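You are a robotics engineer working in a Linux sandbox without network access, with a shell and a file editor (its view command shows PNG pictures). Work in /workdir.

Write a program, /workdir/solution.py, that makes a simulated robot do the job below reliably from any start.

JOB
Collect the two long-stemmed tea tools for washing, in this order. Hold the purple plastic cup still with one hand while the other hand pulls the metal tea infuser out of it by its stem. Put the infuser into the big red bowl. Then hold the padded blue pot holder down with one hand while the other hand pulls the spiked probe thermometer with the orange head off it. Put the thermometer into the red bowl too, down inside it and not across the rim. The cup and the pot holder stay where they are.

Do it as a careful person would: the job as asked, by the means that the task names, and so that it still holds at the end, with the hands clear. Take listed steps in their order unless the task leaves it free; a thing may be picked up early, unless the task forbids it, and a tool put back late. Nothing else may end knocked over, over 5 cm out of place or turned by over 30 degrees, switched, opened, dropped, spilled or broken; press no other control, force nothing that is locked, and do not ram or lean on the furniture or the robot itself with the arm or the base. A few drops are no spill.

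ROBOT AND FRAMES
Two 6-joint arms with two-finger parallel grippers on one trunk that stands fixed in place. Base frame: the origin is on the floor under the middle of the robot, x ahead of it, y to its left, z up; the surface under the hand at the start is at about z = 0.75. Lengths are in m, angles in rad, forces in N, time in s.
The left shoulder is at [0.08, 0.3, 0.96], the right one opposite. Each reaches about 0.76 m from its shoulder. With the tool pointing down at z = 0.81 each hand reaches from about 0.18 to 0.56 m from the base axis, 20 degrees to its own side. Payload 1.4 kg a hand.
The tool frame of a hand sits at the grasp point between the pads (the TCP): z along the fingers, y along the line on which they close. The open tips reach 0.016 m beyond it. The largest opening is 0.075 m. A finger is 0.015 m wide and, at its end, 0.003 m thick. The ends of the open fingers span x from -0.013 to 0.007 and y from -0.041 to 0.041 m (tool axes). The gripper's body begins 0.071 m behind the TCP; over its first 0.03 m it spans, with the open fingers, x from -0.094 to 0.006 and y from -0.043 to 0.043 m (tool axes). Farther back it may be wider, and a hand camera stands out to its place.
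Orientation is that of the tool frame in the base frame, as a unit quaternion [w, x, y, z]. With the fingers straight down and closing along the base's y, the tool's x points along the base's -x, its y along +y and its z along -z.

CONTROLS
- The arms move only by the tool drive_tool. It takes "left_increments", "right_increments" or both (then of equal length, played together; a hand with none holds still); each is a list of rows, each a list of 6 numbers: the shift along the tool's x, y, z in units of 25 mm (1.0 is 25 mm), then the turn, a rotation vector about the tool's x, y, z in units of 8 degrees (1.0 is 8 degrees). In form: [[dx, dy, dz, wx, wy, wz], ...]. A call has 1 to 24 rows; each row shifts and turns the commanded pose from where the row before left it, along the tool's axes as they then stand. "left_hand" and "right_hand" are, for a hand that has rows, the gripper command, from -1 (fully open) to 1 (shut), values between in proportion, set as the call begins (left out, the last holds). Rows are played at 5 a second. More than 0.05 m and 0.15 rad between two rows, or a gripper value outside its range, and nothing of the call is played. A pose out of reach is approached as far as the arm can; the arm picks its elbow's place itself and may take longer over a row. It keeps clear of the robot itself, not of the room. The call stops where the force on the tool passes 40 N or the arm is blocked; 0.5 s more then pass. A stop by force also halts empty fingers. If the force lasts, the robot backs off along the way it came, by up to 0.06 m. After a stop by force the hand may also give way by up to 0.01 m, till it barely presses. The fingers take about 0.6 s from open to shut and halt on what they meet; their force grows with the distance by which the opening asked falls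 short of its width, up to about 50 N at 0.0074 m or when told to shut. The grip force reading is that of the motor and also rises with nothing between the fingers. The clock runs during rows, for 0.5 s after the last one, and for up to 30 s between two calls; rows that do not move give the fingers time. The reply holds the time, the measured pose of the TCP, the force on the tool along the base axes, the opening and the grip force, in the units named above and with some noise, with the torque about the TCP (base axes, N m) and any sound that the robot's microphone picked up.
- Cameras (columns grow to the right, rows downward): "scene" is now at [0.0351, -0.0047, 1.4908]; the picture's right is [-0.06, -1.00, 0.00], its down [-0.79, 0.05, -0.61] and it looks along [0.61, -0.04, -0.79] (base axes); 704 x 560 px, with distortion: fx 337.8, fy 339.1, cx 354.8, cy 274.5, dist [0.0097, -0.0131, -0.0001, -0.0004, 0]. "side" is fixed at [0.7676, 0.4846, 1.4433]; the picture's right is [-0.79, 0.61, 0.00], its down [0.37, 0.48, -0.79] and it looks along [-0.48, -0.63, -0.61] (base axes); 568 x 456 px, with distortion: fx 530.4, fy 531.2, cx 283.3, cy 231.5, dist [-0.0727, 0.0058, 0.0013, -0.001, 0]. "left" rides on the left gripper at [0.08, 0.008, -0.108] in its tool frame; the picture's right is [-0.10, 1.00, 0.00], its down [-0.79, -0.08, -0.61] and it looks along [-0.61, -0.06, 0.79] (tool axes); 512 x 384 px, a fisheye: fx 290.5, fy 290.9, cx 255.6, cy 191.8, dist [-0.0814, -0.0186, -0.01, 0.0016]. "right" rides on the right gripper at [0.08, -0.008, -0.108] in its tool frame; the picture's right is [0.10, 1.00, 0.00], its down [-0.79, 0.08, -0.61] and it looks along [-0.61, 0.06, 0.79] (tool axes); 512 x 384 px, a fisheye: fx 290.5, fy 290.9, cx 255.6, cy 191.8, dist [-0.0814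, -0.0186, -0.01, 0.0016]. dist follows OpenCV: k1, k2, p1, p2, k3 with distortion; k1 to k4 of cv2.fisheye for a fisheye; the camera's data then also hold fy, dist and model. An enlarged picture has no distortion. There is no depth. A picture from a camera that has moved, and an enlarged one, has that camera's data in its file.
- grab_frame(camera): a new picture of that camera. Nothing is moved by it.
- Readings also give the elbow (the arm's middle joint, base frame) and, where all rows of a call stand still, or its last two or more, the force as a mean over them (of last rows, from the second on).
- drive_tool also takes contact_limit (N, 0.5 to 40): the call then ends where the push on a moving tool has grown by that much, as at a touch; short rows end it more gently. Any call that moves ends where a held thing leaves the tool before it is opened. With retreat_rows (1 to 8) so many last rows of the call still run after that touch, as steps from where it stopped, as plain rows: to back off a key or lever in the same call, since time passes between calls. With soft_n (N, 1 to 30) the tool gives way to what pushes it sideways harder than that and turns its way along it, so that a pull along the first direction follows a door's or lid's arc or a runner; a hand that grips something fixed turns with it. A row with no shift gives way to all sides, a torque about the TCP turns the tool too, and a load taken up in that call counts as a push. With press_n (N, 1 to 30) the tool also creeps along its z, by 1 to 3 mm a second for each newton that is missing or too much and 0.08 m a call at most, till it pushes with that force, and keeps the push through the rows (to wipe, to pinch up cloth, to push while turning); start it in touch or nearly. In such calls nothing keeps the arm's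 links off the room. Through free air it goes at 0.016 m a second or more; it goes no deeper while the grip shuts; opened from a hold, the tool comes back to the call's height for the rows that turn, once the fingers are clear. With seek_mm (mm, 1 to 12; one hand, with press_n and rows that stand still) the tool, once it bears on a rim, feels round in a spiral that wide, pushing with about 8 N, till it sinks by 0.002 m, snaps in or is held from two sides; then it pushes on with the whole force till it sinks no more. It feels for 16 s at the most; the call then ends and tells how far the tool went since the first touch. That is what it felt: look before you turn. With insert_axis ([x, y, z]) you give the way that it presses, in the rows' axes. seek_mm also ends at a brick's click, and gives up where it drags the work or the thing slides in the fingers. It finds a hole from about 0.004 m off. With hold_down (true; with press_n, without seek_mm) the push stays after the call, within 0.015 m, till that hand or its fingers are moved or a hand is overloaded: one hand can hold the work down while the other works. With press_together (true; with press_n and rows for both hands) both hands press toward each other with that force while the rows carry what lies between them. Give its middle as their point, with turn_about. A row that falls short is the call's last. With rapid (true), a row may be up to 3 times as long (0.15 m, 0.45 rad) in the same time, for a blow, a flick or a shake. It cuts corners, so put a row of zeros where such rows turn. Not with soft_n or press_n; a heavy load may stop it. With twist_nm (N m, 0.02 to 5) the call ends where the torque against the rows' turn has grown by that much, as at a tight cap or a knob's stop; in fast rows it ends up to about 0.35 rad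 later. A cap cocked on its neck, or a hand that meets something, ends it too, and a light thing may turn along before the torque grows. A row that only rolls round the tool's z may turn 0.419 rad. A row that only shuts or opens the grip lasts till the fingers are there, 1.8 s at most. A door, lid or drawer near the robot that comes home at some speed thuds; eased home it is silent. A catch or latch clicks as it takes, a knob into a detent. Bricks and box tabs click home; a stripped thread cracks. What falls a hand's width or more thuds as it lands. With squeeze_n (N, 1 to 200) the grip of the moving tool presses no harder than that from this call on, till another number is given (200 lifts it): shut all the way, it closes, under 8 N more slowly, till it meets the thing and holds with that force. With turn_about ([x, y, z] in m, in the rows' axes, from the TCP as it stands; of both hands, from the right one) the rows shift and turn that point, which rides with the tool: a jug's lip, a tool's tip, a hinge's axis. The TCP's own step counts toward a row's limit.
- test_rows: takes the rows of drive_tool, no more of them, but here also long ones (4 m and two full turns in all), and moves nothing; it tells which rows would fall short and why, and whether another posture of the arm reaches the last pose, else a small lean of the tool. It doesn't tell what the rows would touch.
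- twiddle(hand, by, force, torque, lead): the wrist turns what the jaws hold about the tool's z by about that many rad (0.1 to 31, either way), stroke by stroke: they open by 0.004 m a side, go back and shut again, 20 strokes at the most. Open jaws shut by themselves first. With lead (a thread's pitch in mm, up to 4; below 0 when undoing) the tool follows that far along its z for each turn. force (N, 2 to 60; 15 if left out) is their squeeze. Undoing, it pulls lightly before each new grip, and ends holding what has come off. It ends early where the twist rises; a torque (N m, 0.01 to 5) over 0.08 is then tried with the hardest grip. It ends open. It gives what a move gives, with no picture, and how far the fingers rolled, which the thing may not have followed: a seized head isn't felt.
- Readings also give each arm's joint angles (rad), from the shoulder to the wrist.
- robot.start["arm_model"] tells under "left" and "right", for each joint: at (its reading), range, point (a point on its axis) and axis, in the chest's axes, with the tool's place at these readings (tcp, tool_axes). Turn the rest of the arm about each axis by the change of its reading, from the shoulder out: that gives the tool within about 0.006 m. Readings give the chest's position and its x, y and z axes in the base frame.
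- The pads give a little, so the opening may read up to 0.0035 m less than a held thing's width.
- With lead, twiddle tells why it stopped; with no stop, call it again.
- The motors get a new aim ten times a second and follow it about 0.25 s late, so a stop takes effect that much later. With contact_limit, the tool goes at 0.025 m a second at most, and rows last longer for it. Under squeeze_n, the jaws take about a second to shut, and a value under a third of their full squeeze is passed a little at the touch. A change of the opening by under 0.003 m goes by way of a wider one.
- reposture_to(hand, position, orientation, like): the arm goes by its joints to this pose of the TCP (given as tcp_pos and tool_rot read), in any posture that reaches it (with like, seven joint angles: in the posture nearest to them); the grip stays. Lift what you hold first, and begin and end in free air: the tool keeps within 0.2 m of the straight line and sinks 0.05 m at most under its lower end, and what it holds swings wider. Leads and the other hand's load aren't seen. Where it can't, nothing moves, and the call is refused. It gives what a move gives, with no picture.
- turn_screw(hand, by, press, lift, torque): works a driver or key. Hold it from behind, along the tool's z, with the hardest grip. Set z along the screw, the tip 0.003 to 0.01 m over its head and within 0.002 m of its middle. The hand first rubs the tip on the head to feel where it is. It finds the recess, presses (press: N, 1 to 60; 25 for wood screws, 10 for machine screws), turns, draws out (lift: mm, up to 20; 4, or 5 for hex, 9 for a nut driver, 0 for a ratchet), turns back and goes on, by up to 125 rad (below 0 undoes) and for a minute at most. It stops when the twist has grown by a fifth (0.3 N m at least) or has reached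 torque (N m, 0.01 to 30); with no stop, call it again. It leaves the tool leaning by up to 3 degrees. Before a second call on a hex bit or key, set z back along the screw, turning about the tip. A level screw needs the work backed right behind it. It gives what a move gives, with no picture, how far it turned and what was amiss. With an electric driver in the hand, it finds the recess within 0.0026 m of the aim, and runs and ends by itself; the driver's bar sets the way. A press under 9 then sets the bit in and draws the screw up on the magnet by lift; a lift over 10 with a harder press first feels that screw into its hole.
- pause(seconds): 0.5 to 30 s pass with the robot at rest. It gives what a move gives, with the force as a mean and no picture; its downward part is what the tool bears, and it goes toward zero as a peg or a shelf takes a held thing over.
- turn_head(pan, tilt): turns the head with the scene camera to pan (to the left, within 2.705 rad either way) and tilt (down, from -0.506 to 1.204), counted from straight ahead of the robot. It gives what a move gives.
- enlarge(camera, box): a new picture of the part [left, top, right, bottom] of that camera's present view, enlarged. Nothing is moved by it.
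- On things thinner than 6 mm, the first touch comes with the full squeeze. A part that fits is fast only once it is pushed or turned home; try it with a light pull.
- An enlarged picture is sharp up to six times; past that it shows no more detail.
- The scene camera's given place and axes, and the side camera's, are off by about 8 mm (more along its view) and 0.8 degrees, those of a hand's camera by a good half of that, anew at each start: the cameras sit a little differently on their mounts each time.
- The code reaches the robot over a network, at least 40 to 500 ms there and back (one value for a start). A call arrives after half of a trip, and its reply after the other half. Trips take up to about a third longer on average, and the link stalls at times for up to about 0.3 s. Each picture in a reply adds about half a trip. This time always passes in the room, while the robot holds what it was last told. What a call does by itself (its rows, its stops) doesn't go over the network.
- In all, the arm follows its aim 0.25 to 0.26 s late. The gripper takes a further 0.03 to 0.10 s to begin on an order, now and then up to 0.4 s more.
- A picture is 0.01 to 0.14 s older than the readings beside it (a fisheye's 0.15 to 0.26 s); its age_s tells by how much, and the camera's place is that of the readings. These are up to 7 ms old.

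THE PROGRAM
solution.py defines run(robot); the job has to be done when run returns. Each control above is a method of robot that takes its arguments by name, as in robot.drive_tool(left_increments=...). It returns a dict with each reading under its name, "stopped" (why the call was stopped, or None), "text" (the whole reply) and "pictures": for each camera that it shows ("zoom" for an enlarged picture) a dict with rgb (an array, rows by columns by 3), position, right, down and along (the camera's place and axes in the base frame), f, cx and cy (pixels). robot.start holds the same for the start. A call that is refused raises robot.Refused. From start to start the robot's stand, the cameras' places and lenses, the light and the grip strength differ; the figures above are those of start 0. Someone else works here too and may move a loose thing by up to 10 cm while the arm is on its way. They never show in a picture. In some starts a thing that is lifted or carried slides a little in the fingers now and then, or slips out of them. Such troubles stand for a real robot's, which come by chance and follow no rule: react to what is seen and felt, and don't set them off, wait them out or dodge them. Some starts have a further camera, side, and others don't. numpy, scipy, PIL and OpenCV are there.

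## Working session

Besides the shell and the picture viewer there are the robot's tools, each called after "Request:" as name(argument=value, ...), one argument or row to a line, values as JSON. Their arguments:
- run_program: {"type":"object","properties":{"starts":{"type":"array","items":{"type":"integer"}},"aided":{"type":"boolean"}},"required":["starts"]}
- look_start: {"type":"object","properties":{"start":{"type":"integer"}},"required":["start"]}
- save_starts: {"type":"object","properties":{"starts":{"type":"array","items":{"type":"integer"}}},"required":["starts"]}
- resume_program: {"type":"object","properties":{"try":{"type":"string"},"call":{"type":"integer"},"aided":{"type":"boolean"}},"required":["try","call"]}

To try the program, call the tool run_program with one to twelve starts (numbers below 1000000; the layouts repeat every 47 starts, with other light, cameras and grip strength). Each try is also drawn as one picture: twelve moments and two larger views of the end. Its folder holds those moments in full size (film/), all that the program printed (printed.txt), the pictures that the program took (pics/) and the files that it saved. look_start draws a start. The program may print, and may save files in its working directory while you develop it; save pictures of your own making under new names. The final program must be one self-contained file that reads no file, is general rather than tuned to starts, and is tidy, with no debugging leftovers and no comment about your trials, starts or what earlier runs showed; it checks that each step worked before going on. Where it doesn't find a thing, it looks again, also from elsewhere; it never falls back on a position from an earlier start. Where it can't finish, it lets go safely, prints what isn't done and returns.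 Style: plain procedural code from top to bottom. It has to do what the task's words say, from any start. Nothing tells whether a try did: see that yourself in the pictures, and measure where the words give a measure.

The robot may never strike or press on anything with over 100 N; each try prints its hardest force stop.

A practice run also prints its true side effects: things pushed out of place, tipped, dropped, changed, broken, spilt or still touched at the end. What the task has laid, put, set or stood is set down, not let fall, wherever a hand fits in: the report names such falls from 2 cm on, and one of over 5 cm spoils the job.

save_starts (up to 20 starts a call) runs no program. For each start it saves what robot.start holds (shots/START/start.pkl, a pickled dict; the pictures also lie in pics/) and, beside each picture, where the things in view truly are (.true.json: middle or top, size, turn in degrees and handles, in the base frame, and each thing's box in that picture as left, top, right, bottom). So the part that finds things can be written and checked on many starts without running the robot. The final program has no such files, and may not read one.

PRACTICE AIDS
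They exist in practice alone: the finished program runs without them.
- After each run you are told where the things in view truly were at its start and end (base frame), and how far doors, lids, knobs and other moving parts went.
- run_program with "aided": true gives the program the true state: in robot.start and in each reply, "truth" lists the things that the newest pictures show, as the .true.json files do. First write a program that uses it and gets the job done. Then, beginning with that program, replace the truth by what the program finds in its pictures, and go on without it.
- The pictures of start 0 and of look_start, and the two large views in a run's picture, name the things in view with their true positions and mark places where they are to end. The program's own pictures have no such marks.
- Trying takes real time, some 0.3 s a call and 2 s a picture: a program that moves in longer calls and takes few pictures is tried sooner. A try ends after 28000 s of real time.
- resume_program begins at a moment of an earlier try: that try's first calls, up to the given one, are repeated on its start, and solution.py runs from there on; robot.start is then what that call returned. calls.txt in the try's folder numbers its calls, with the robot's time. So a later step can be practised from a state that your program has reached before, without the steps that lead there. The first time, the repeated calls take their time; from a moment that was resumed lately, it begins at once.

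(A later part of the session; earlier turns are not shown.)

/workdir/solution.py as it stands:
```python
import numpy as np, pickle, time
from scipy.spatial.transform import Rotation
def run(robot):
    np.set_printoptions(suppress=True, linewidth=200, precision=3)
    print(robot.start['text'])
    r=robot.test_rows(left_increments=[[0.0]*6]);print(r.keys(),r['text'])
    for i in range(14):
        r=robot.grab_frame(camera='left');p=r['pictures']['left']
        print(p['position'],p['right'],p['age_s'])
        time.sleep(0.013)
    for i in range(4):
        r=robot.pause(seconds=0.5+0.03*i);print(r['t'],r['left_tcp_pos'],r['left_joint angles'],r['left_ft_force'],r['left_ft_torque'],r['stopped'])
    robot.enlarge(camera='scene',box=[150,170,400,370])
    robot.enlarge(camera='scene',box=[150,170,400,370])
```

View /workdir/dev/m.png

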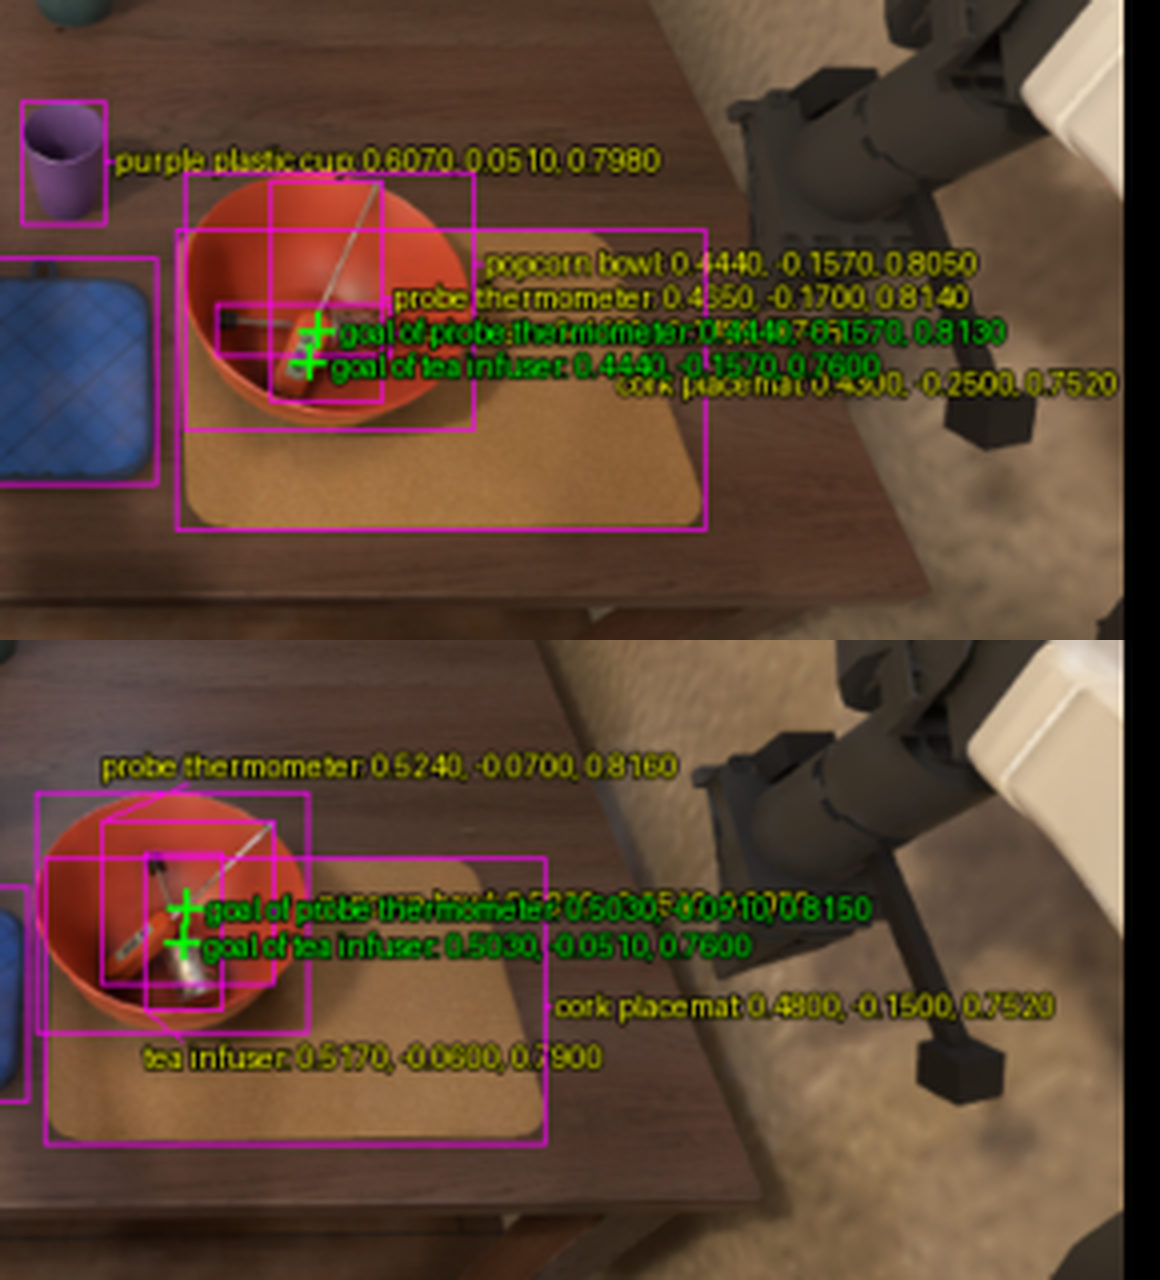

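```bash
cd /workdir && cat build.sh && wc -l src/*.py && cat src/1_head.py src/2_arm.py
```

```text
#!/bin/sh
cd /workdir
cat src/[0-9]_*.py > solution.py
[ "$1" = final ] || cat src/debug.py >> solution.py
python3 -m py_compile solution.py
  125 src/1_head.py
  100 src/2_arm.py
  171 src/3_move.py
  315 src/4_see.py
  299 src/5_job.py
   54 src/debug.py
 1064 total
"""Takes the tea infuser out of the cup and the thermometer off the pot holder, and lays both in the bowl.

The arms' readings are off by some millimetres and degrees, so every picture refines one estimate that holds
both the arms' errors and the places of the things. Hand poses are searched for against a model of the table.
"""
import cv2
import numpy as np
from scipy.spatial.distance import cdist
from scipy.spatial.transform import Rotation

UP = np.array([0.0, 0.0, 1.0])
TABLE = 0.75
MAT = 0.004
OPEN = 0.075
OTHER = {'left': 'right', 'right': 'left'}
JOINTS = [0, 1, 3, 4, 5, 6]
STIFFNESS = np.array([80, 80, 80, 10, 10, 10])
LEAST_BEND = 0.6  # A straighter elbow is too near the end of the reach to be steered.

# Profiles (radius, height over the foot) and sizes of the things.
CUP = np.array([[0.0266, 0], [0.0357, 0.095]])
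BOWL = np.array([[0.051, 0], [0.0675, 0.015], [0.0806, 0.03], [0.0913, 0.043], [0.097, 0.06], [0.103, 0.078],
                 [0.107, 0.096], [0.1095, 0.101]])
BOWL_INSIDE = np.array([[0, 0.007], [0.05, 0.007], [0.064, 0.017], [0.077, 0.032], [0.087, 0.045], [0.093, 0.061],
                        [0.099, 0.079], [0.104, 0.101]])
PAD_SIDE, PAD_TOP = 0.184, 0.012
PROBE_TIP = 0.154
INFUSER_LENGTH, STEM_GRIP = 0.14, 0.108

# Where each unknown lies in the estimate. An arm has six joint offsets, a shift of its base and a small shift and
# turn that hold only near its last picture. A thing has x, y, the height of its foot and its turn.
SLOT = {'left': slice(0, 15), 'right': slice(15, 30), 'scene': slice(30, 36), 'cup': slice(36, 40),
        'bowl': slice(40, 44), 'pad': slice(44, 48), 'head': slice(48, 52)}
ARM_SPREAD = np.array([0.015, 0.015, 0.02, 0.045, 0.04, 0.045, 0.007, 0.004, 0.004] + [0.0012] * 3 + [0.006] * 3)
SCENE_SPREAD = np.array([0.008, 0.008, 0.01, 0.015, 0.015, 0.015])
FOOT = {'cup': TABLE, 'bowl': TABLE + MAT, 'pad': TABLE, 'head': TABLE + PAD_TOP}
ROUGH = {'cup': 0.0005, 'bowl': 0.001, 'pad': 0.004, 'head': 0.0006}
COLOUR = {'cup': 'purple', 'bowl': 'red', 'pad': 'blue', 'head': 'red'}

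S = {}


class Trouble(Exception):
    """A step that did not work."""


# ---------------------------------------------------------------- geometry

def unit(v):
    return np.asarray(v, float) / np.linalg.norm(v)


def turn(vector):
    return cv2.Rodrigues(np.asarray(vector, float))[0]


def turn_vector(matrix):
    return Rotation.from_matrix(matrix).as_rotvec()


def level(heading):
    return np.array([np.cos(np.radians(heading)), np.sin(np.radians(heading)), 0.0])


def heading_of(v):
    return np.degrees(np.arctan2(v[1], v[0]))


def frame(heading, pitch, roll=0.0):
    """Tool axes that point along a heading and down by a pitch (degrees). Unrolled, the camera is underneath."""
    z = level(heading) * np.cos(np.radians(pitch)) - UP * np.sin(np.radians(pitch))
    y = level(heading + 90)
    return np.column_stack([np.cross(y, z), y, z]) @ turn([0, 0, np.radians(roll)])


def lathe(profile, n=48):
    a = np.arange(n) * 2 * np.pi / n
    return np.vstack([np.column_stack([r * np.cos(a), r * np.sin(a), np.full(n, z)]) for r, z in profile])


def slab(length, width, corner, heights):
    a = (np.arange(32) + 0.5) * np.pi / 16
    x = np.sign(np.cos(a)) * (length / 2 - corner) + corner * np.cos(a)
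    y = np.sign(np.sin(a)) * (width / 2 - corner) + corner * np.sin(a)
    return np.vstack([np.column_stack([x, y, np.full(32, z)]) for z in heights])


def rod(a, b, radius, n):
    return np.column_stack([np.linspace(a, b, n), np.full(n, radius)])


def balls(points, radius):
    return np.column_stack([points, np.full(len(points), radius)])


def moved(spheres, p, R):
    return np.column_stack([spheres[:, :3] @ R.T + p, spheres[:, 3]])


def gap(a, b):
    return (cdist(a[:, :3], b[:, :3]) - a[:, 3:] - b[:, 3]).min()


def from_profile(points, foot, profile):
    """Distance of points from the wall of a round thing."""
    q = np.column_stack([np.hypot(*(points[:, :2] - foot[:2]).T), points[:, 2] - foot[2]])[:, None] - profile[:-1]
    edge = np.diff(profile, axis=0)
    t = np.clip((q * edge).sum(2) / (edge * edge).sum(1), 0, 1)
    return np.linalg.norm(q - t[..., None] * edge, axis=2).min(1)


SHAPE = {'cup': lathe(CUP), 'bowl': lathe(BOWL), 'pad': slab(PAD_SIDE, PAD_SIDE, 0.034, [0.005, 0.009]),
         'head': np.vstack([slab(0.0756, 0.0274, 0.0128, [0.004, 0.0123]), slab(0.068, 0.02, 0.009, [0.0005, 0.0165])])}

# Both tools as spheres, lying along x: the infuser from its basket's end, the thermometer from its head's middle.
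INFUSER = np.vstack([balls(lathe([(0.018, h) for h in (0.002, 0.023, 0.044)], 10)[:, [2, 0, 1]], 0.002),
                     rod([0.05, 0, 0], [0.12, 0, 0], 0.003, 8), rod([0.13, 0, 0], [0.134, 0, 0], 0.009, 2)])
THERMOMETER = np.vstack([balls(slab(0.06, 0.012, 0.0055, [0])[::2], 0.008),
                         rod([0.04, 0, 0], [PROBE_TIP - 0.002, 0, 0], 0.002, 12)])


def place(name):
    x, y, z, yaw = S['x'][SLOT[name]]
    return np.array([x, y, z]), turn([0, 0, yaw])


# ---------------------------------------------------------------- the arms and the room they need

def joints(hand):
    return np.array(S['now'][hand + '_joint angles'], float)


def chain(hand, q):
    """TCP, tool axes, joint points and joint axes of the arm model at the angles q."""
    model = S['model'][hand]
    R, t, points, axes = np.eye(3), S['chest'], [], []
    for k in JOINTS:
        points.append(R @ model['point'][k] + t)
        axes.append(R @ model['axis'][k])
        R = R @ turn(model['axis'][k] * (q[k] - model['at'][k]))
        t = points[-1] - R @ model['point'][k]
    return R @ model['tcp'] + t, R @ model['tool_axes'].T, np.array(points), np.array(axes)


def true_chain(hand, q, x=None):
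    error = (S['x'] if x is None else x)[SLOT[hand]]
    p, R, points, axes = chain(hand, q + np.insert(error[:6], 2, 0))
    return p + error[6:9] + error[9:12], turn(error[12:]) @ R, points + error[6:9], axes


def pose(hand):
    return true_chain(hand, joints(hand))[:2]


def solve(hand, p, R, q):
    """Joint angles near q that bring the tool nearest to a pose, and by how much they miss it."""
    low, high = S['model'][hand]['range'].T + np.array([[0.06], [-0.06]])
    low[2:6], high[2], high[5] = [0, LEAST_BEND, low[4], 0.25], 0, 2.9
    q = np.clip(q, low, high)
    for _ in range(20):
        at, axes_now, points, axes = true_chain(hand, q)
        error = np.r_[p - at, 0.2 * cv2.Rodrigues(R @ axes_now.T)[0][:, 0]]
        J = np.insert(np.vstack([np.cross(axes, at - points).T, 0.2 * axes.T]), 2, 0, axis=1)
        for _ in range(2):
            step = np.linalg.solve(J.T @ J + 1e-5 * np.eye(7), J.T @ error)
            J[:, ((q <= low) & (step < 0)) | ((q >= high) & (step > 0))] = 0
        after = np.clip(q + step * min(1, 0.5 / (np.abs(step).max() + 1e-9)), low, high)
        if np.abs(after - q).max() < 5e-4:
            break
        q = after
    return q, np.linalg.norm(error)


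def finger():
    points = []
    for z in np.linspace(0.0145, -0.067, 10):
        edge, thick = np.interp(z, [-0.058, 0.016], [-0.094, -0.011]), np.interp(z, [-0.058, 0.016], [0.025, 0.003])
        for x in np.linspace(edge + 0.0015, 0.0075, 2 + int((0.009 - edge) / 0.012)):
            points += [[x, y, z] for y in ([0.0015, thick - 0.0015] if thick > 0.005 else [thick / 2])]
    return balls(np.array(points), 0.002)


FINGER = finger()
RAILS = balls(np.array([[x, y, z] for x in np.linspace(-0.089, 0.003, 9) for y in np.linspace(-0.04, 0.04, 8)
                        for z in (-0.071, -0.087) if z > -0.08 or abs(y) > 0.039 or abs(x + 0.043) > 0.045]), 0.006)
MOTOR = rod([-0.044, 0, -0.11], [-0.044, 0, -0.19], 0.035, 4)
LENS = np.vstack([rod([-0.01, 0, -0.118], [0.075, 0, -0.118], 0.008, 9), [[0.086, 0, -0.116, 0.016]]])


def parts(hand, q, opening):
    """The arm as groups of spheres: two fingers, rails, motor, camera, three links and what the hand holds."""
    p, R, points, _ = true_chain(hand, q)
    one = FINGER + [0, opening / 2, 0, 0]
    lens = LENS + np.outer(np.linspace(0, 1, len(LENS)), [0, S['eye'][hand]['position'][1], 0, 0])
    groups = [moved(g, p, R) for g in (one, one * [1, -1, 1, 1], RAILS, MOTOR, lens)]
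    groups += [rod(points[1], points[2], 0.05, 5), rod(points[2], points[3], 0.045, 7), rod(points[3], points[4], 0.04, 3)]
    return groups + ([moved(S['load'][hand], p, R)] if hand in S['load'] else [])


def body(hand, q=None, opening=None):
    return np.vstack(parts(hand, joints(hand) if q is None else q,
                           S['now'][hand + '_gripper_width'] if opening is None else opening))


def room(spheres, skip=()):
    """The least distance of spheres from the table and the things on it."""
    spheres = spheres[spheres[:, 2] - spheres[:, 3] < TABLE + 0.19]
    if not len(spheres):
        return 0.04
    P, away = spheres[:, :3], [np.full(len(spheres), 0.08)]
    if 'table' not in skip:
        away.append(P[:, 2] - TABLE - MAT)
    if 'bowl' not in skip:
        foot = place('bowl')[0]
        away.append(from_profile(P, foot, np.vstack([[0, 0.004], BOWL[1:]]) - [0.002, 0]) - 0.003)
    if 'cup' not in skip:
        foot = place('cup')[0]
        away.append(from_profile(P, foot, CUP))
    if 'pad' not in skip:
        foot, R = place('pad')
        out = np.abs((P - foot) @ R) - [PAD_SIDE / 2, PAD_SIDE / 2, PAD_TOP]
        away.append(np.linalg.norm(np.maximum(out, 0), axis=1) + np.minimum(out.max(1), 0))
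    least = (np.min(away, 0) - spheres[:, 3]).min()
    return min([least, 0.04] + [gap(spheres, s) for name, s in S['lying'].items() if name not in skip])
```

```bash
cd /workdir && cat src/3_move.py
```

```text
# ---------------------------------------------------------------- moving

def call(robot, **arguments):
    S['now'] = robot.drive_tool(**arguments)
    return not S['now']['stopped'] and 'out of reach' not in S['now']['text']


def friction_band(hand, q):
    """How far each joint's aim must lead before the joint follows."""
    points = chain(hand, q)[2]
    return np.array([0.0035, 0.028 * np.linalg.norm((points[4] - points[1])[:2]), 0, 0.006, 0.006, 0.004, 0.003])


def between(hand, route, step):
    """Joint angles along a route, at most a step of the tool apart."""
    path = []
    for a, b in zip(route, route[1:]):
        (p, R), (p2, R2) = chain(hand, a)[:2], chain(hand, b)[:2]
        span = max(np.linalg.norm(p2 - p), np.linalg.norm(turn_vector(R.T @ R2)) / 4, np.abs(b - a).max() / 8, 1e-6)
        path += list(np.linspace(a, b, int(np.ceil(span / step)) + 1)[1:])
    return path


def drive(robot, hand, route, step=0.025):
    """Plays a route of joint angles, leading each joint by its friction; returns how far off the tool ends."""
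    q, slack = joints(hand), S['slack'][hand]
    p, R = chain(hand, q + slack)[:2]
    rows = []
    for goal in between(hand, [q] + route, step):
        band = friction_band(hand, goal)
        q, slack = goal, np.clip(slack + 12 * (goal - q), -band, band)
        p2, R2 = chain(hand, q + slack)[:2]
        w = turn_vector(R.T @ R2)
        n = 1 + int(max(np.linalg.norm(p2 - p) / (1.8 * step), np.linalg.norm(w) / 0.14))
        for _ in range(n):
            rows.append((np.r_[R.T @ (p2 - p) / 0.025, w / np.radians(8)] / n).tolist())
            R = R @ turn(w / n)
        p = p2
    rows += [[0.0] * 6] * 2
    for i in range(0, len(rows), 24):
        if not call(robot, **{hand + '_increments': rows[i:i + 24]}):
            S['slack'][hand] = np.zeros(7)
            raise Trouble('the %s arm was stopped: %s' % (hand, S['now']['stopped'] or 'out of reach'))
    S['slack'][hand] = q + slack - joints(hand)
    return np.linalg.norm(chain(hand, q)[0] - chain(hand, joints(hand))[0])


def settle(hand):
    """In free air, the part of the lead that friction does not explain is sag: later moves keep it up."""
    band = friction_band(hand, joints(hand))
    sag = S['slack'][hand] - np.clip(S['slack'][hand], -band, band)
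    S['slack'][hand] = S['slack'][hand] - sag
    return sag


def line(hand, p, R):
    """Postures along a straight line from where the tool is to a pose."""
    p0, R0 = pose(hand)
    w, route = turn_vector(R0.T @ R), [joints(hand)]
    for t in np.linspace(0, 1, 2 + int(np.linalg.norm(p - p0) / 0.02))[1:]:
        route.append(solve(hand, p0 + t * (p - p0), R0 @ turn(t * w), route[-1])[0])
    return route[1:]


def straight(robot, hand, p, R, within=0.012, step=0.007):
    """Moves the tool along a line through free air and corrects until it is that near."""
    sag = 0
    for _ in range(3):
        route = line(hand, p, R)
        if np.linalg.norm(true_chain(hand, route[-1])[0] - p) > within + 0.006:
            raise Trouble('the %s hand cannot reach that far' % hand)
        miss = drive(robot, hand, route, step)
        if miss > 0.035:
            break
        sag = sag + settle(hand)
        if miss < within:
            return
    if miss > within + 0.004:
        S['slack'][hand] = S['slack'][hand] + sag
        raise Trouble('the %s hand did not get where it was sent' % hand)


def posture(hand, p, R):
    return solve(hand, p, R, S['model'][hand]['at'])


def park_posture(hand):
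    return posture(hand, np.array([0.34, 0.37 if hand == 'left' else -0.37, TABLE + 0.25]), frame(0, 75))[0]


def way_to(hand, goal):
    """The shortest of some routes to a posture that keeps clear of the things and the other arm."""
    start, other = joints(hand), body(OTHER[hand])

    def free(q):
        spheres = body(hand, q)
        return min(room(spheres), gap(spheres, other))

    def raised(q, height, back):
        p, R = true_chain(hand, q)[:2]
        return solve(hand, p + height * UP - back * unit((p - S['model'][hand]['point'][1]) * [1, 1, 0]), R, q)[0]

    routes = [[]]
    for height, back in ((0.05, 0), (0.1, 0), (0.06, 0.06), (0.15, 0.05)):
        a, b = raised(start, height, back), raised(goal, height, back)
        routes += [[a], [b], [a, b]]
    routes.append([a, park_posture(hand), b])
    ends, best = min(free(start), free(goal)), (-1, [])
    for via in routes:
        path = between(hand, [start] + via + [goal], 0.02)
        margins = [free(q) - min(0.025, ends - 0.004 + 0.004 * min(i, len(path) - 1 - i)) for i, q in enumerate(path)]
        if min(margins) > best[0]:
            best = min(margins), via
        if best[0] >= 0:
            break
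    return best[1] + [goal]


def travel(robot, hand, p, R):
    if drive(robot, hand, way_to(hand, posture(hand, p, R)[0])) > 0.045:
        raise Trouble('the %s arm was held up' % hand)
    settle(hand)


def back_out(robot, hand):
    """If the hand is at work on something, it lets go and leaves by the way noted for that."""
    if hand in S['exit']:
        opening, shift = S['exit'].pop(hand)
        if opening:
            open_to(robot, hand, opening)
        p, R = pose(hand)
        drive(robot, hand, line(hand, p + shift, R), 0.008)
        settle(hand)


def park(robot, hand):
    back_out(robot, hand)
    if np.abs(joints(hand) - park_posture(hand)).max() > 0.1:
        drive(robot, hand, way_to(hand, park_posture(hand)))
        settle(hand)


def open_to(robot, hand, opening):
    call(robot, **{hand + '_increments': [[0.0] * 6] * 3, hand + '_hand': float(1 - 2 * opening / OPEN)})


def grip(robot, hand, force):
    call(robot, squeeze_n=force, **{hand + '_increments': [[0.0] * 6] * 7, hand + '_hand': 1.0})
    return S['now'][hand + '_gripper_width']


def search(cost, bounds, tries=300, near=None):
    """The cheapest point found in a box: spread samples first, then ever smaller steps from the best."""
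    rng = np.random.default_rng(0)
    low, high = np.array(bounds, float).T
    samples = rng.uniform(low, high, (tries // 3, len(low))) if near is None else [near]
    least, best = min(((cost(v), v) for v in samples), key=lambda pair: pair[0])
    for spread in np.geomspace(0.25 if near is None else 0.08, 0.02, tries):
        v = np.clip(best + spread * (high - low) * rng.normal(size=len(low)) * (rng.random(len(low)) < 0.5), low, high)
        value = cost(v)
        if value < least:
            least, best = value, v
    return best, least


def penalty(gaps, misses):
    """Grows as gaps shrink and as poses fall out of reach; one gap of nothing costs 1."""
    gaps = np.array(gaps)
    return np.sum(np.exp(-np.maximum(gaps, 0) / 0.006) - np.minimum(gaps, 0) / 0.006) + 150 * np.sum(misses)
```

```bash
cd /workdir && cat src/4_see.py
```

```text
# ---------------------------------------------------------------- cameras

def to_pixels(picture, Q):
    """Pixels of points given in the camera's axes."""
    if picture.get('model') == 'fisheye':
        r = np.hypot(Q[:, 0], Q[:, 1]) + 1e-12
        a = np.minimum(np.arctan2(r, Q[:, 2]), 1.15)
        xy = Q[:, :2] * (a * np.polyval(np.r_[picture['dist'][::-1], 1], a * a) / r)[:, None]
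    else:
        xy = Q[:, :2] / np.maximum(Q[:, 2:], 0.02)
    return xy * [picture['f'], picture.get('fy', picture['f'])] + [picture['cx'], picture['cy']]


def to_rays(picture, uv):
    xy = (np.atleast_2d(uv) - np.array([picture['cx'], picture['cy']])) / [picture['f'], picture.get('fy', picture['f'])]
    r = np.linalg.norm(xy, axis=1) + 1e-12
    a = np.arctan(r)
    if picture.get('model') == 'fisheye':
        t = np.linspace(0, 1.15, 400)
        a = np.interp(r, t * np.polyval(np.r_[picture['dist'][::-1], 1], t * t), t)
    return np.column_stack([xy * (np.sin(a) / r)[:, None], np.cos(a)])


def camera_axes(picture):
    return np.array([picture['right'], picture['down'], picture['along']], float)


def viewpoint(picture, x=None):
    """Where the camera of a picture truly was, and its axes as rows."""
    x = S['x'] if x is None else x
    if picture['camera'] == 'scene':
        error = x[SLOT['scene']]
        return picture['position'] + error[:3], camera_axes(picture) @ turn(error[3:]).T
    eye = S['eye'][picture['camera']]
    p, R = true_chain(picture['camera'], joints(picture['camera']), x)[:2]
    return p + R @ eye['position'], eye['axes'] @ R.T


def project(picture, points):
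    position, axes = viewpoint(picture)
    return to_pixels(picture, (np.atleast_2d(points) - position) @ axes.T)


def on_plane(picture, uv, z):
    position, axes = viewpoint(picture)
    rays = to_rays(picture, uv) @ axes
    return position + rays * ((z - position[2]) / np.minimum(rays[:, 2], -1e-3))[:, None]


def silhouette(picture, points):
    """Mask of the convex hull of points."""
    mask = np.zeros(picture['rgb'].shape[:2], np.uint8)
    position, axes = viewpoint(picture)
    Q = (points - position) @ axes.T
    Q = Q[Q[:, 2] > 0.35 * np.linalg.norm(Q, axis=1)]
    if len(Q) > 2:
        cv2.fillConvexPoly(mask, cv2.convexHull(to_pixels(picture, Q).round().astype(np.int32)), 1)
    return mask


def skin(spheres):
    directions = np.vstack([np.eye(3), -np.eye(3), lathe([(0.82, -0.57), (0.82, 0.57)], 6)])
    return (spheres[:, None, :3] + spheres[:, None, 3:] * directions).reshape(-1, 3)


def grown(mask, pixels):
    return cv2.dilate(mask, cv2.getStructuringElement(cv2.MORPH_ELLIPSE, (2 * pixels + 1,) * 2))


def hidden(picture):
    """Mask of what the arms cover, and of the picture's border."""
    mask = np.ones(picture['rgb'].shape[:2], np.uint8)
    mask[1:-1, 1:-1] = 0
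    for hand in OTHER:
        groups = parts(hand, joints(hand), S['now'][hand + '_gripper_width'])
        own = hand == picture['camera']
        for spheres in groups[:3] + groups[8:] if own else groups:
            mask |= silhouette(picture, skin(spheres + [0, 0, 0, 0 if own else 0.008]))
    if picture.get('model') == 'fisheye':
        v, u = np.indices(mask.shape)
        mask[np.hypot(u - picture['cx'], v - picture['cy']) > 0.93 * picture['f']] = 1
    return grown(mask, 2)


def colour_masks(picture):
    g = np.log(cv2.GaussianBlur(picture['rgb'].astype(np.float32), (0, 0), 0.9) + 6)
    a, b = g[..., 0] - g[..., 1], g[..., 2] - g[..., 1]
    masks = {'purple': (a > 0.1) & (b > 0.2), 'red': a > 0.65, 'blue': (a < -0.1) & (b > 0.22)}
    return {k: cv2.morphologyEx(m.astype(np.uint8), cv2.MORPH_OPEN, np.ones((3, 3), np.uint8)) for k, m in masks.items()}


def blobs(mask):
    n, labels, stats, _ = cv2.connectedComponentsWithStats(mask)
    return [(labels == k).astype(np.uint8) for k in np.argsort(-stats[:, 4]) if k > 0 and stats[k, 4] > 40]


def take(robot, camera, box=None):
    reply = robot.grab_frame(camera=camera) if box is None else robot.enlarge(camera=camera, box=box)
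    picture = dict(reply['pictures'][camera if box is None else 'zoom'], camera=camera)
    return dict(picture, colours=colour_masks(picture))


def find_eye(hand, picture):
    """The camera's place in the tool frame, from where the edges of the open fingers lie in its picture."""
    R = Rotation.from_quat(np.roll(S['now'][hand + '_tool_rot'], -1)).as_matrix()
    position, axes = (picture['position'] - np.array(S['now'][hand + '_tcp_pos'])) @ R, camera_axes(picture) @ R
    corners = np.array([[0.0072, 0.0392, 0.0161], [0.0097, 0.043, -0.0146], [0.0098, 0.0579, -0.0514],
                        [-0.0038, 0.0372, 0.0155], [-0.0464, 0.0392, -0.033]])
    edges = [(corners[a] * [1, s, 1], corners[b] * [1, s, 1], n) for s in (1, -1)
             for a, b, n in ((0, 1, 12), (1, 2, 16), (0, 3, 5), (3, 4, 18))]
    points = np.vstack([a + np.outer((np.arange(n) + 0.5) / n, b - a) for a, b, n in edges])
    ahead = points + np.vstack([np.tile(0.001 * unit(b - a), (n, 1)) for a, b, n in edges])
    along = to_pixels(picture, (ahead - position) @ axes.T) - to_pixels(picture, (points - position) @ axes.T)
    along /= np.linalg.norm(along, axis=1)[:, None]
    g = cv2.GaussianBlur(np.log(picture['rgb'].astype(np.float32) + 12), (0, 0), 1.2)
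    g = np.dstack([g.mean(2), 3 * (g[..., 0] - g[..., 1]), 2 * (g[..., 1] - g[..., 2])])
    slopes = cv2.Sobel(g, cv2.CV_32F, 1, 0), cv2.Sobel(g, cv2.CV_32F, 0, 1)
    for step, n in ((0.0012, 14), (0.0003, 6)):
        trials = position + (np.indices((2 * n + 1,) * 3).reshape(3, -1).T - n) * step
        uv = to_pixels(picture, (points - trials[:, None]).reshape(-1, 3) @ axes.T).reshape(len(trials), -1, 2)
        gx, gy = [cv2.remap(s, uv.astype(np.float32), None, cv2.INTER_LINEAR) for s in slopes]
        across = np.linalg.norm(gx * along[:, 1:] - gy * along[:, :1], axis=2)
        position = trials[np.sqrt(across).mean(1).argmax()]
    return {'position': position, 'axes': axes}


# ---------------------------------------------------------------- the estimate

def shape_at(name, x=None):
    values = (S['x'] if x is None else x)[SLOT[name]]
    return SHAPE[name] @ turn([0, 0, values[3]]).T + values[:3]


def beyond(rays, points):
    """By what angle each ray passes outside the silhouette of a convex set of points."""
    w = unit(rays.mean(0))
    e = unit(np.cross(w, [0.8, 0.5, 0.1]))
    flat = points @ np.array([e, np.cross(w, e)]).T / np.maximum(points @ w, 1e-3)[:, None]
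    hull = points[cv2.convexHull(flat.astype(np.float32), returnPoints=False)[:, 0]]
    normals = np.cross(hull, np.roll(hull, -1, 0))
    normals *= (-np.sign(normals @ points.mean(0)) / (np.linalg.norm(normals, axis=1) + 1e-15))[:, None]
    return (rays @ normals.T).max(1)


def outlines(picture, names):
    """For each thing, rays along the free outline of the blobs that lie about where it is expected."""
    expected = {name: silhouette(picture, shape_at(name)) for name in names}
    covered, found = hidden(picture), {}
    for name in names:
        near, mask = grown(expected[name], 36), np.zeros_like(covered)
        rivals = [m for other, m in expected.items() if other != name and COLOUR[other] == COLOUR[name]]
        for blob in blobs(picture['colours'][COLOUR[name]]):
            if (blob & near).sum() > 0.5 * blob.sum() and all((blob & m).sum() <= (blob & expected[name]).sum() for m in rivals):
                mask |= blob
        if mask.sum() <= max(100, 0.15 * (expected[name] > covered).sum()):
            continue
        if name == 'head' and (unit(viewpoint(picture)[0] - place(name)[0])[2] < 0.42
                               or (expected[name] & covered).sum() > 0.6 * expected[name].sum()):
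            continue
        uv = np.vstack(cv2.findContours(mask, cv2.RETR_EXTERNAL, cv2.CHAIN_APPROX_NONE)[0])[:, 0]
        rays = to_rays(picture, uv)
        keep = (beyond(rays, rays) * picture['f'] > -2.5) & (covered[uv[:, 1], uv[:, 0]] == 0)
        if name != 'head':
            keep &= grown(picture['colours']['purple' if name == 'bowl' else 'red'], 4)[uv[:, 1], uv[:, 0]] == 0
        if keep.sum() > 50:
            found[name] = rays[keep][::1 + keep.sum() // 60]
    return found


def loosened(P, name, amount):
    """The covariance after a thing may have been moved, or an arm may have bent otherwise, by some amount."""
    P = P.copy()
    spread = np.r_[ARM_SPREAD[:6], np.zeros(9)] if name in OTHER else np.array([0.03, 0.03, 0.003, 0.3])
    P[SLOT[name], SLOT[name]] += np.diag(amount * spread) ** 2
    return P


def reset(name, values, spread):
    """Forgets what was known of a part of the estimate."""
    where = np.arange(len(S['x']))[name if isinstance(name, slice) else SLOT[name]]
    S['x'][where], S['P'][where, :], S['P'][:, where] = values, 0, 0
    S['P'][where, where] = np.square(spread)


def fit(picture, seen, P):
    """The estimate that best fits both the outlines and what was known: its cost, values, covariance and misfits."""
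    position = viewpoint(picture)[0]
    sigma = np.concatenate([np.full(len(rays), np.hypot(0.7 / picture['f'], ROUGH[name] / np.linalg.norm(place(name)[0] - position)))
                            for name, rays in seen.items()])
    share = np.concatenate([np.full(len(rays), 12 / len(rays)) for rays in seen.values()])
    free = np.concatenate([np.arange(len(P))[SLOT[name]] for name in [picture['camera'], *seen]])

    def misfit(x):
        position, axes = viewpoint(picture, x)
        return (np.concatenate([beyond(rays, (shape_at(name, x) - position) @ axes.T) for name, rays in seen.items()])
                + 0.8 / picture['f']) / sigma

    x, known = S['x'].copy(), np.linalg.inv(P)
    for scale in (40, 20, 10, 5, 3, 2, 1.5, 1.5, 1.5):
        r, J = misfit(x), np.zeros((len(sigma), len(x)))
        for k in free:
            J[:, k] = (misfit(x + 1e-4 * np.eye(len(x))[k]) - r) / 1e-4
        weight = share / (1 + (r / scale) ** 2) / max(1, scale / 5)
        H = known + J.T @ (J * weight[:, None])
        x += np.linalg.solve(H, known @ (S['x'] - x) - J.T @ (weight * r))
    r = misfit(x)
    cost = (x - S['x']) @ known @ (x - S['x']) + 2.25 * share @ np.log1p(r * r / 2.25)
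    pieces = np.split(np.abs(r), np.cumsum([len(rays) for rays in seen.values()])[:-1])
    return cost, x, np.linalg.inv(H), {name: np.median(piece) for name, piece in zip(seen, pieces)}


def absorb(picture, names, needed=()):
    """Refines the estimate with a picture, allowing that things were moved; returns the things that it showed."""
    arms = [hand for hand in OTHER if hand == picture['camera']]
    for hand in arms:
        reset(slice(SLOT[hand].stop - 6, SLOT[hand].stop), 0, ARM_SPREAD[-6:])
        S['P'] = loosened(S['P'], hand, 0.05 + 0.25 * min(1, np.linalg.norm(joints(hand) - S['looked'][hand])))
        S['looked'][hand] = joints(hand)
    seen = outlines(picture, names)
    while seen and set(needed) <= set(seen):
        P = S['P']
        for name in seen:
            P = loosened(P, name, 0.02)
        best = fit(picture, seen, P)
        for _ in range(2):
            if best[0] < 16 + 8 * len(seen):
                break
            trials = [(fit(picture, seen, loosened(P, name, 1)), name) for name in arms + list(seen)]
            result, name = min(trials, key=lambda trial: trial[0][0] - 5 * (trial[1] in arms))
            if result[0] > best[0] - 14:
                break
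            best, P = result, loosened(P, name, 1)
        worst = max(best[3], key=best[3].get)
        if best[3][worst] < 2:
            S['x'], S['P'] = best[1:3]
            break
        del seen[worst]
    update_lying()
    return list(seen)


def update_lying():
    if S['infuser'] == 'cup':
        S['lying']['infuser'] = moved(INFUSER, place('cup')[0] + 0.004 * UP, turn([0, -np.pi / 2, 0]))
    if S['thermometer'] == 'out':
        S['lying']['thermometer'] = moved(THERMOMETER, place('head')[0] + 0.0085 * UP, place('head')[1])


def things():
    return ['cup', 'bowl', 'pad'] + ['head'] * (S['thermometer'] == 'out')


def layout():
    return np.array([place(name)[0] for name in things()])


def look(robot, hand, target):
    """Takes in what a hand's camera sees. It is Trouble if the target is not there or things have been moved."""
    before = layout()
    if target not in absorb(take(robot, hand), [name for name in things() if name != 'pad'], [target]):
        raise Trouble('the %s is not where it was' % target)
    if np.linalg.norm(layout() - before, axis=1).max() > 0.028:
        raise Trouble('things have been moved')


def line_contrast(picture, start, direction):
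    """How much a line on the table stands out from what lies beside it."""
    points = start + np.outer(np.linspace(0.045, 0.13, 20), direction)
    g = np.log(cv2.GaussianBlur(picture['rgb'].astype(np.float32), (0, 0), 0.7) + 10)
    middle, one, two = [cv2.remap(g, project(picture, points + side * np.cross(UP, direction)).astype(np.float32)[None],
                                  None, cv2.INTER_LINEAR)[0] for side in (0, 0.006, -0.006)]
    return np.median(np.minimum(np.linalg.norm(middle - one, axis=1), np.linalg.norm(middle - two, axis=1)))


def spot(picture, name):
    """Looks over the whole table for a thing by its colour and size, and puts the estimate there if it was elsewhere."""
    height, smallest, largest = {'cup': (0.05, 0.002, 0.016), 'bowl': (0.07, 0.012, 0.08), 'pad': (0.01, 0.005, 0.05),
                                 'head': (0.008, 0.0007, 0.0045)}[name]
    for blob in blobs(picture['colours'][COLOUR[name]]):
        P = on_plane(picture, cv2.convexHull(cv2.findNonZero(blob))[:, 0], FOOT[name] + height)[:, :2].astype(np.float32)
        centre, sides, angle = cv2.minAreaRect(P)
        if not (smallest < cv2.contourArea(P) < largest and 0.15 < centre[0] < 1 and abs(centre[1]) < 0.7):
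            continue
        if name in S['found'] and (blob & grown(silhouette(picture, shape_at(name)), 3)).sum() > 0.8 * blob.sum():
            return
        if name == 'head':
            middle = np.r_[centre, FOOT[name] + height]
            headings = [angle + 90 * (sides[0] < sides[1]) + back + off for back in (0, 180) for off in range(-8, 9)]
            angle = max(headings, key=lambda heading: line_contrast(picture, middle, level(heading)))
        reset(name, [*centre, FOOT[name], np.radians(angle)], [0.04, 0.04, 0.002, 0.2])
        S['found'].add(name)
        return


def table_picture(robot):
    """An enlarged picture of the part of the table that the arms reach."""
    overview = S['overview']
    uv = project(overview, np.array([[x, y, TABLE] for x in (0.27, 0.88) for y in (-0.42, 0.42)]))
    size = np.array(overview['rgb'].shape[1::-1]) - 1
    return take(robot, 'scene', [int(v) for v in np.r_[np.clip(uv.min(0), 0, size), np.clip(uv.max(0), 0, size)]])


def survey(robot):
    picture = table_picture(robot)
    for name in things():
        spot(picture, name)
    return absorb(picture, [name for name in things() if name in S['found']])


def face(robot, pan, tilt):
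    S['now'] = robot.turn_head(pan=pan, tilt=tilt)
    reset('scene', 0, SCENE_SPREAD)
    S['overview'] = take(robot, 'scene')
```

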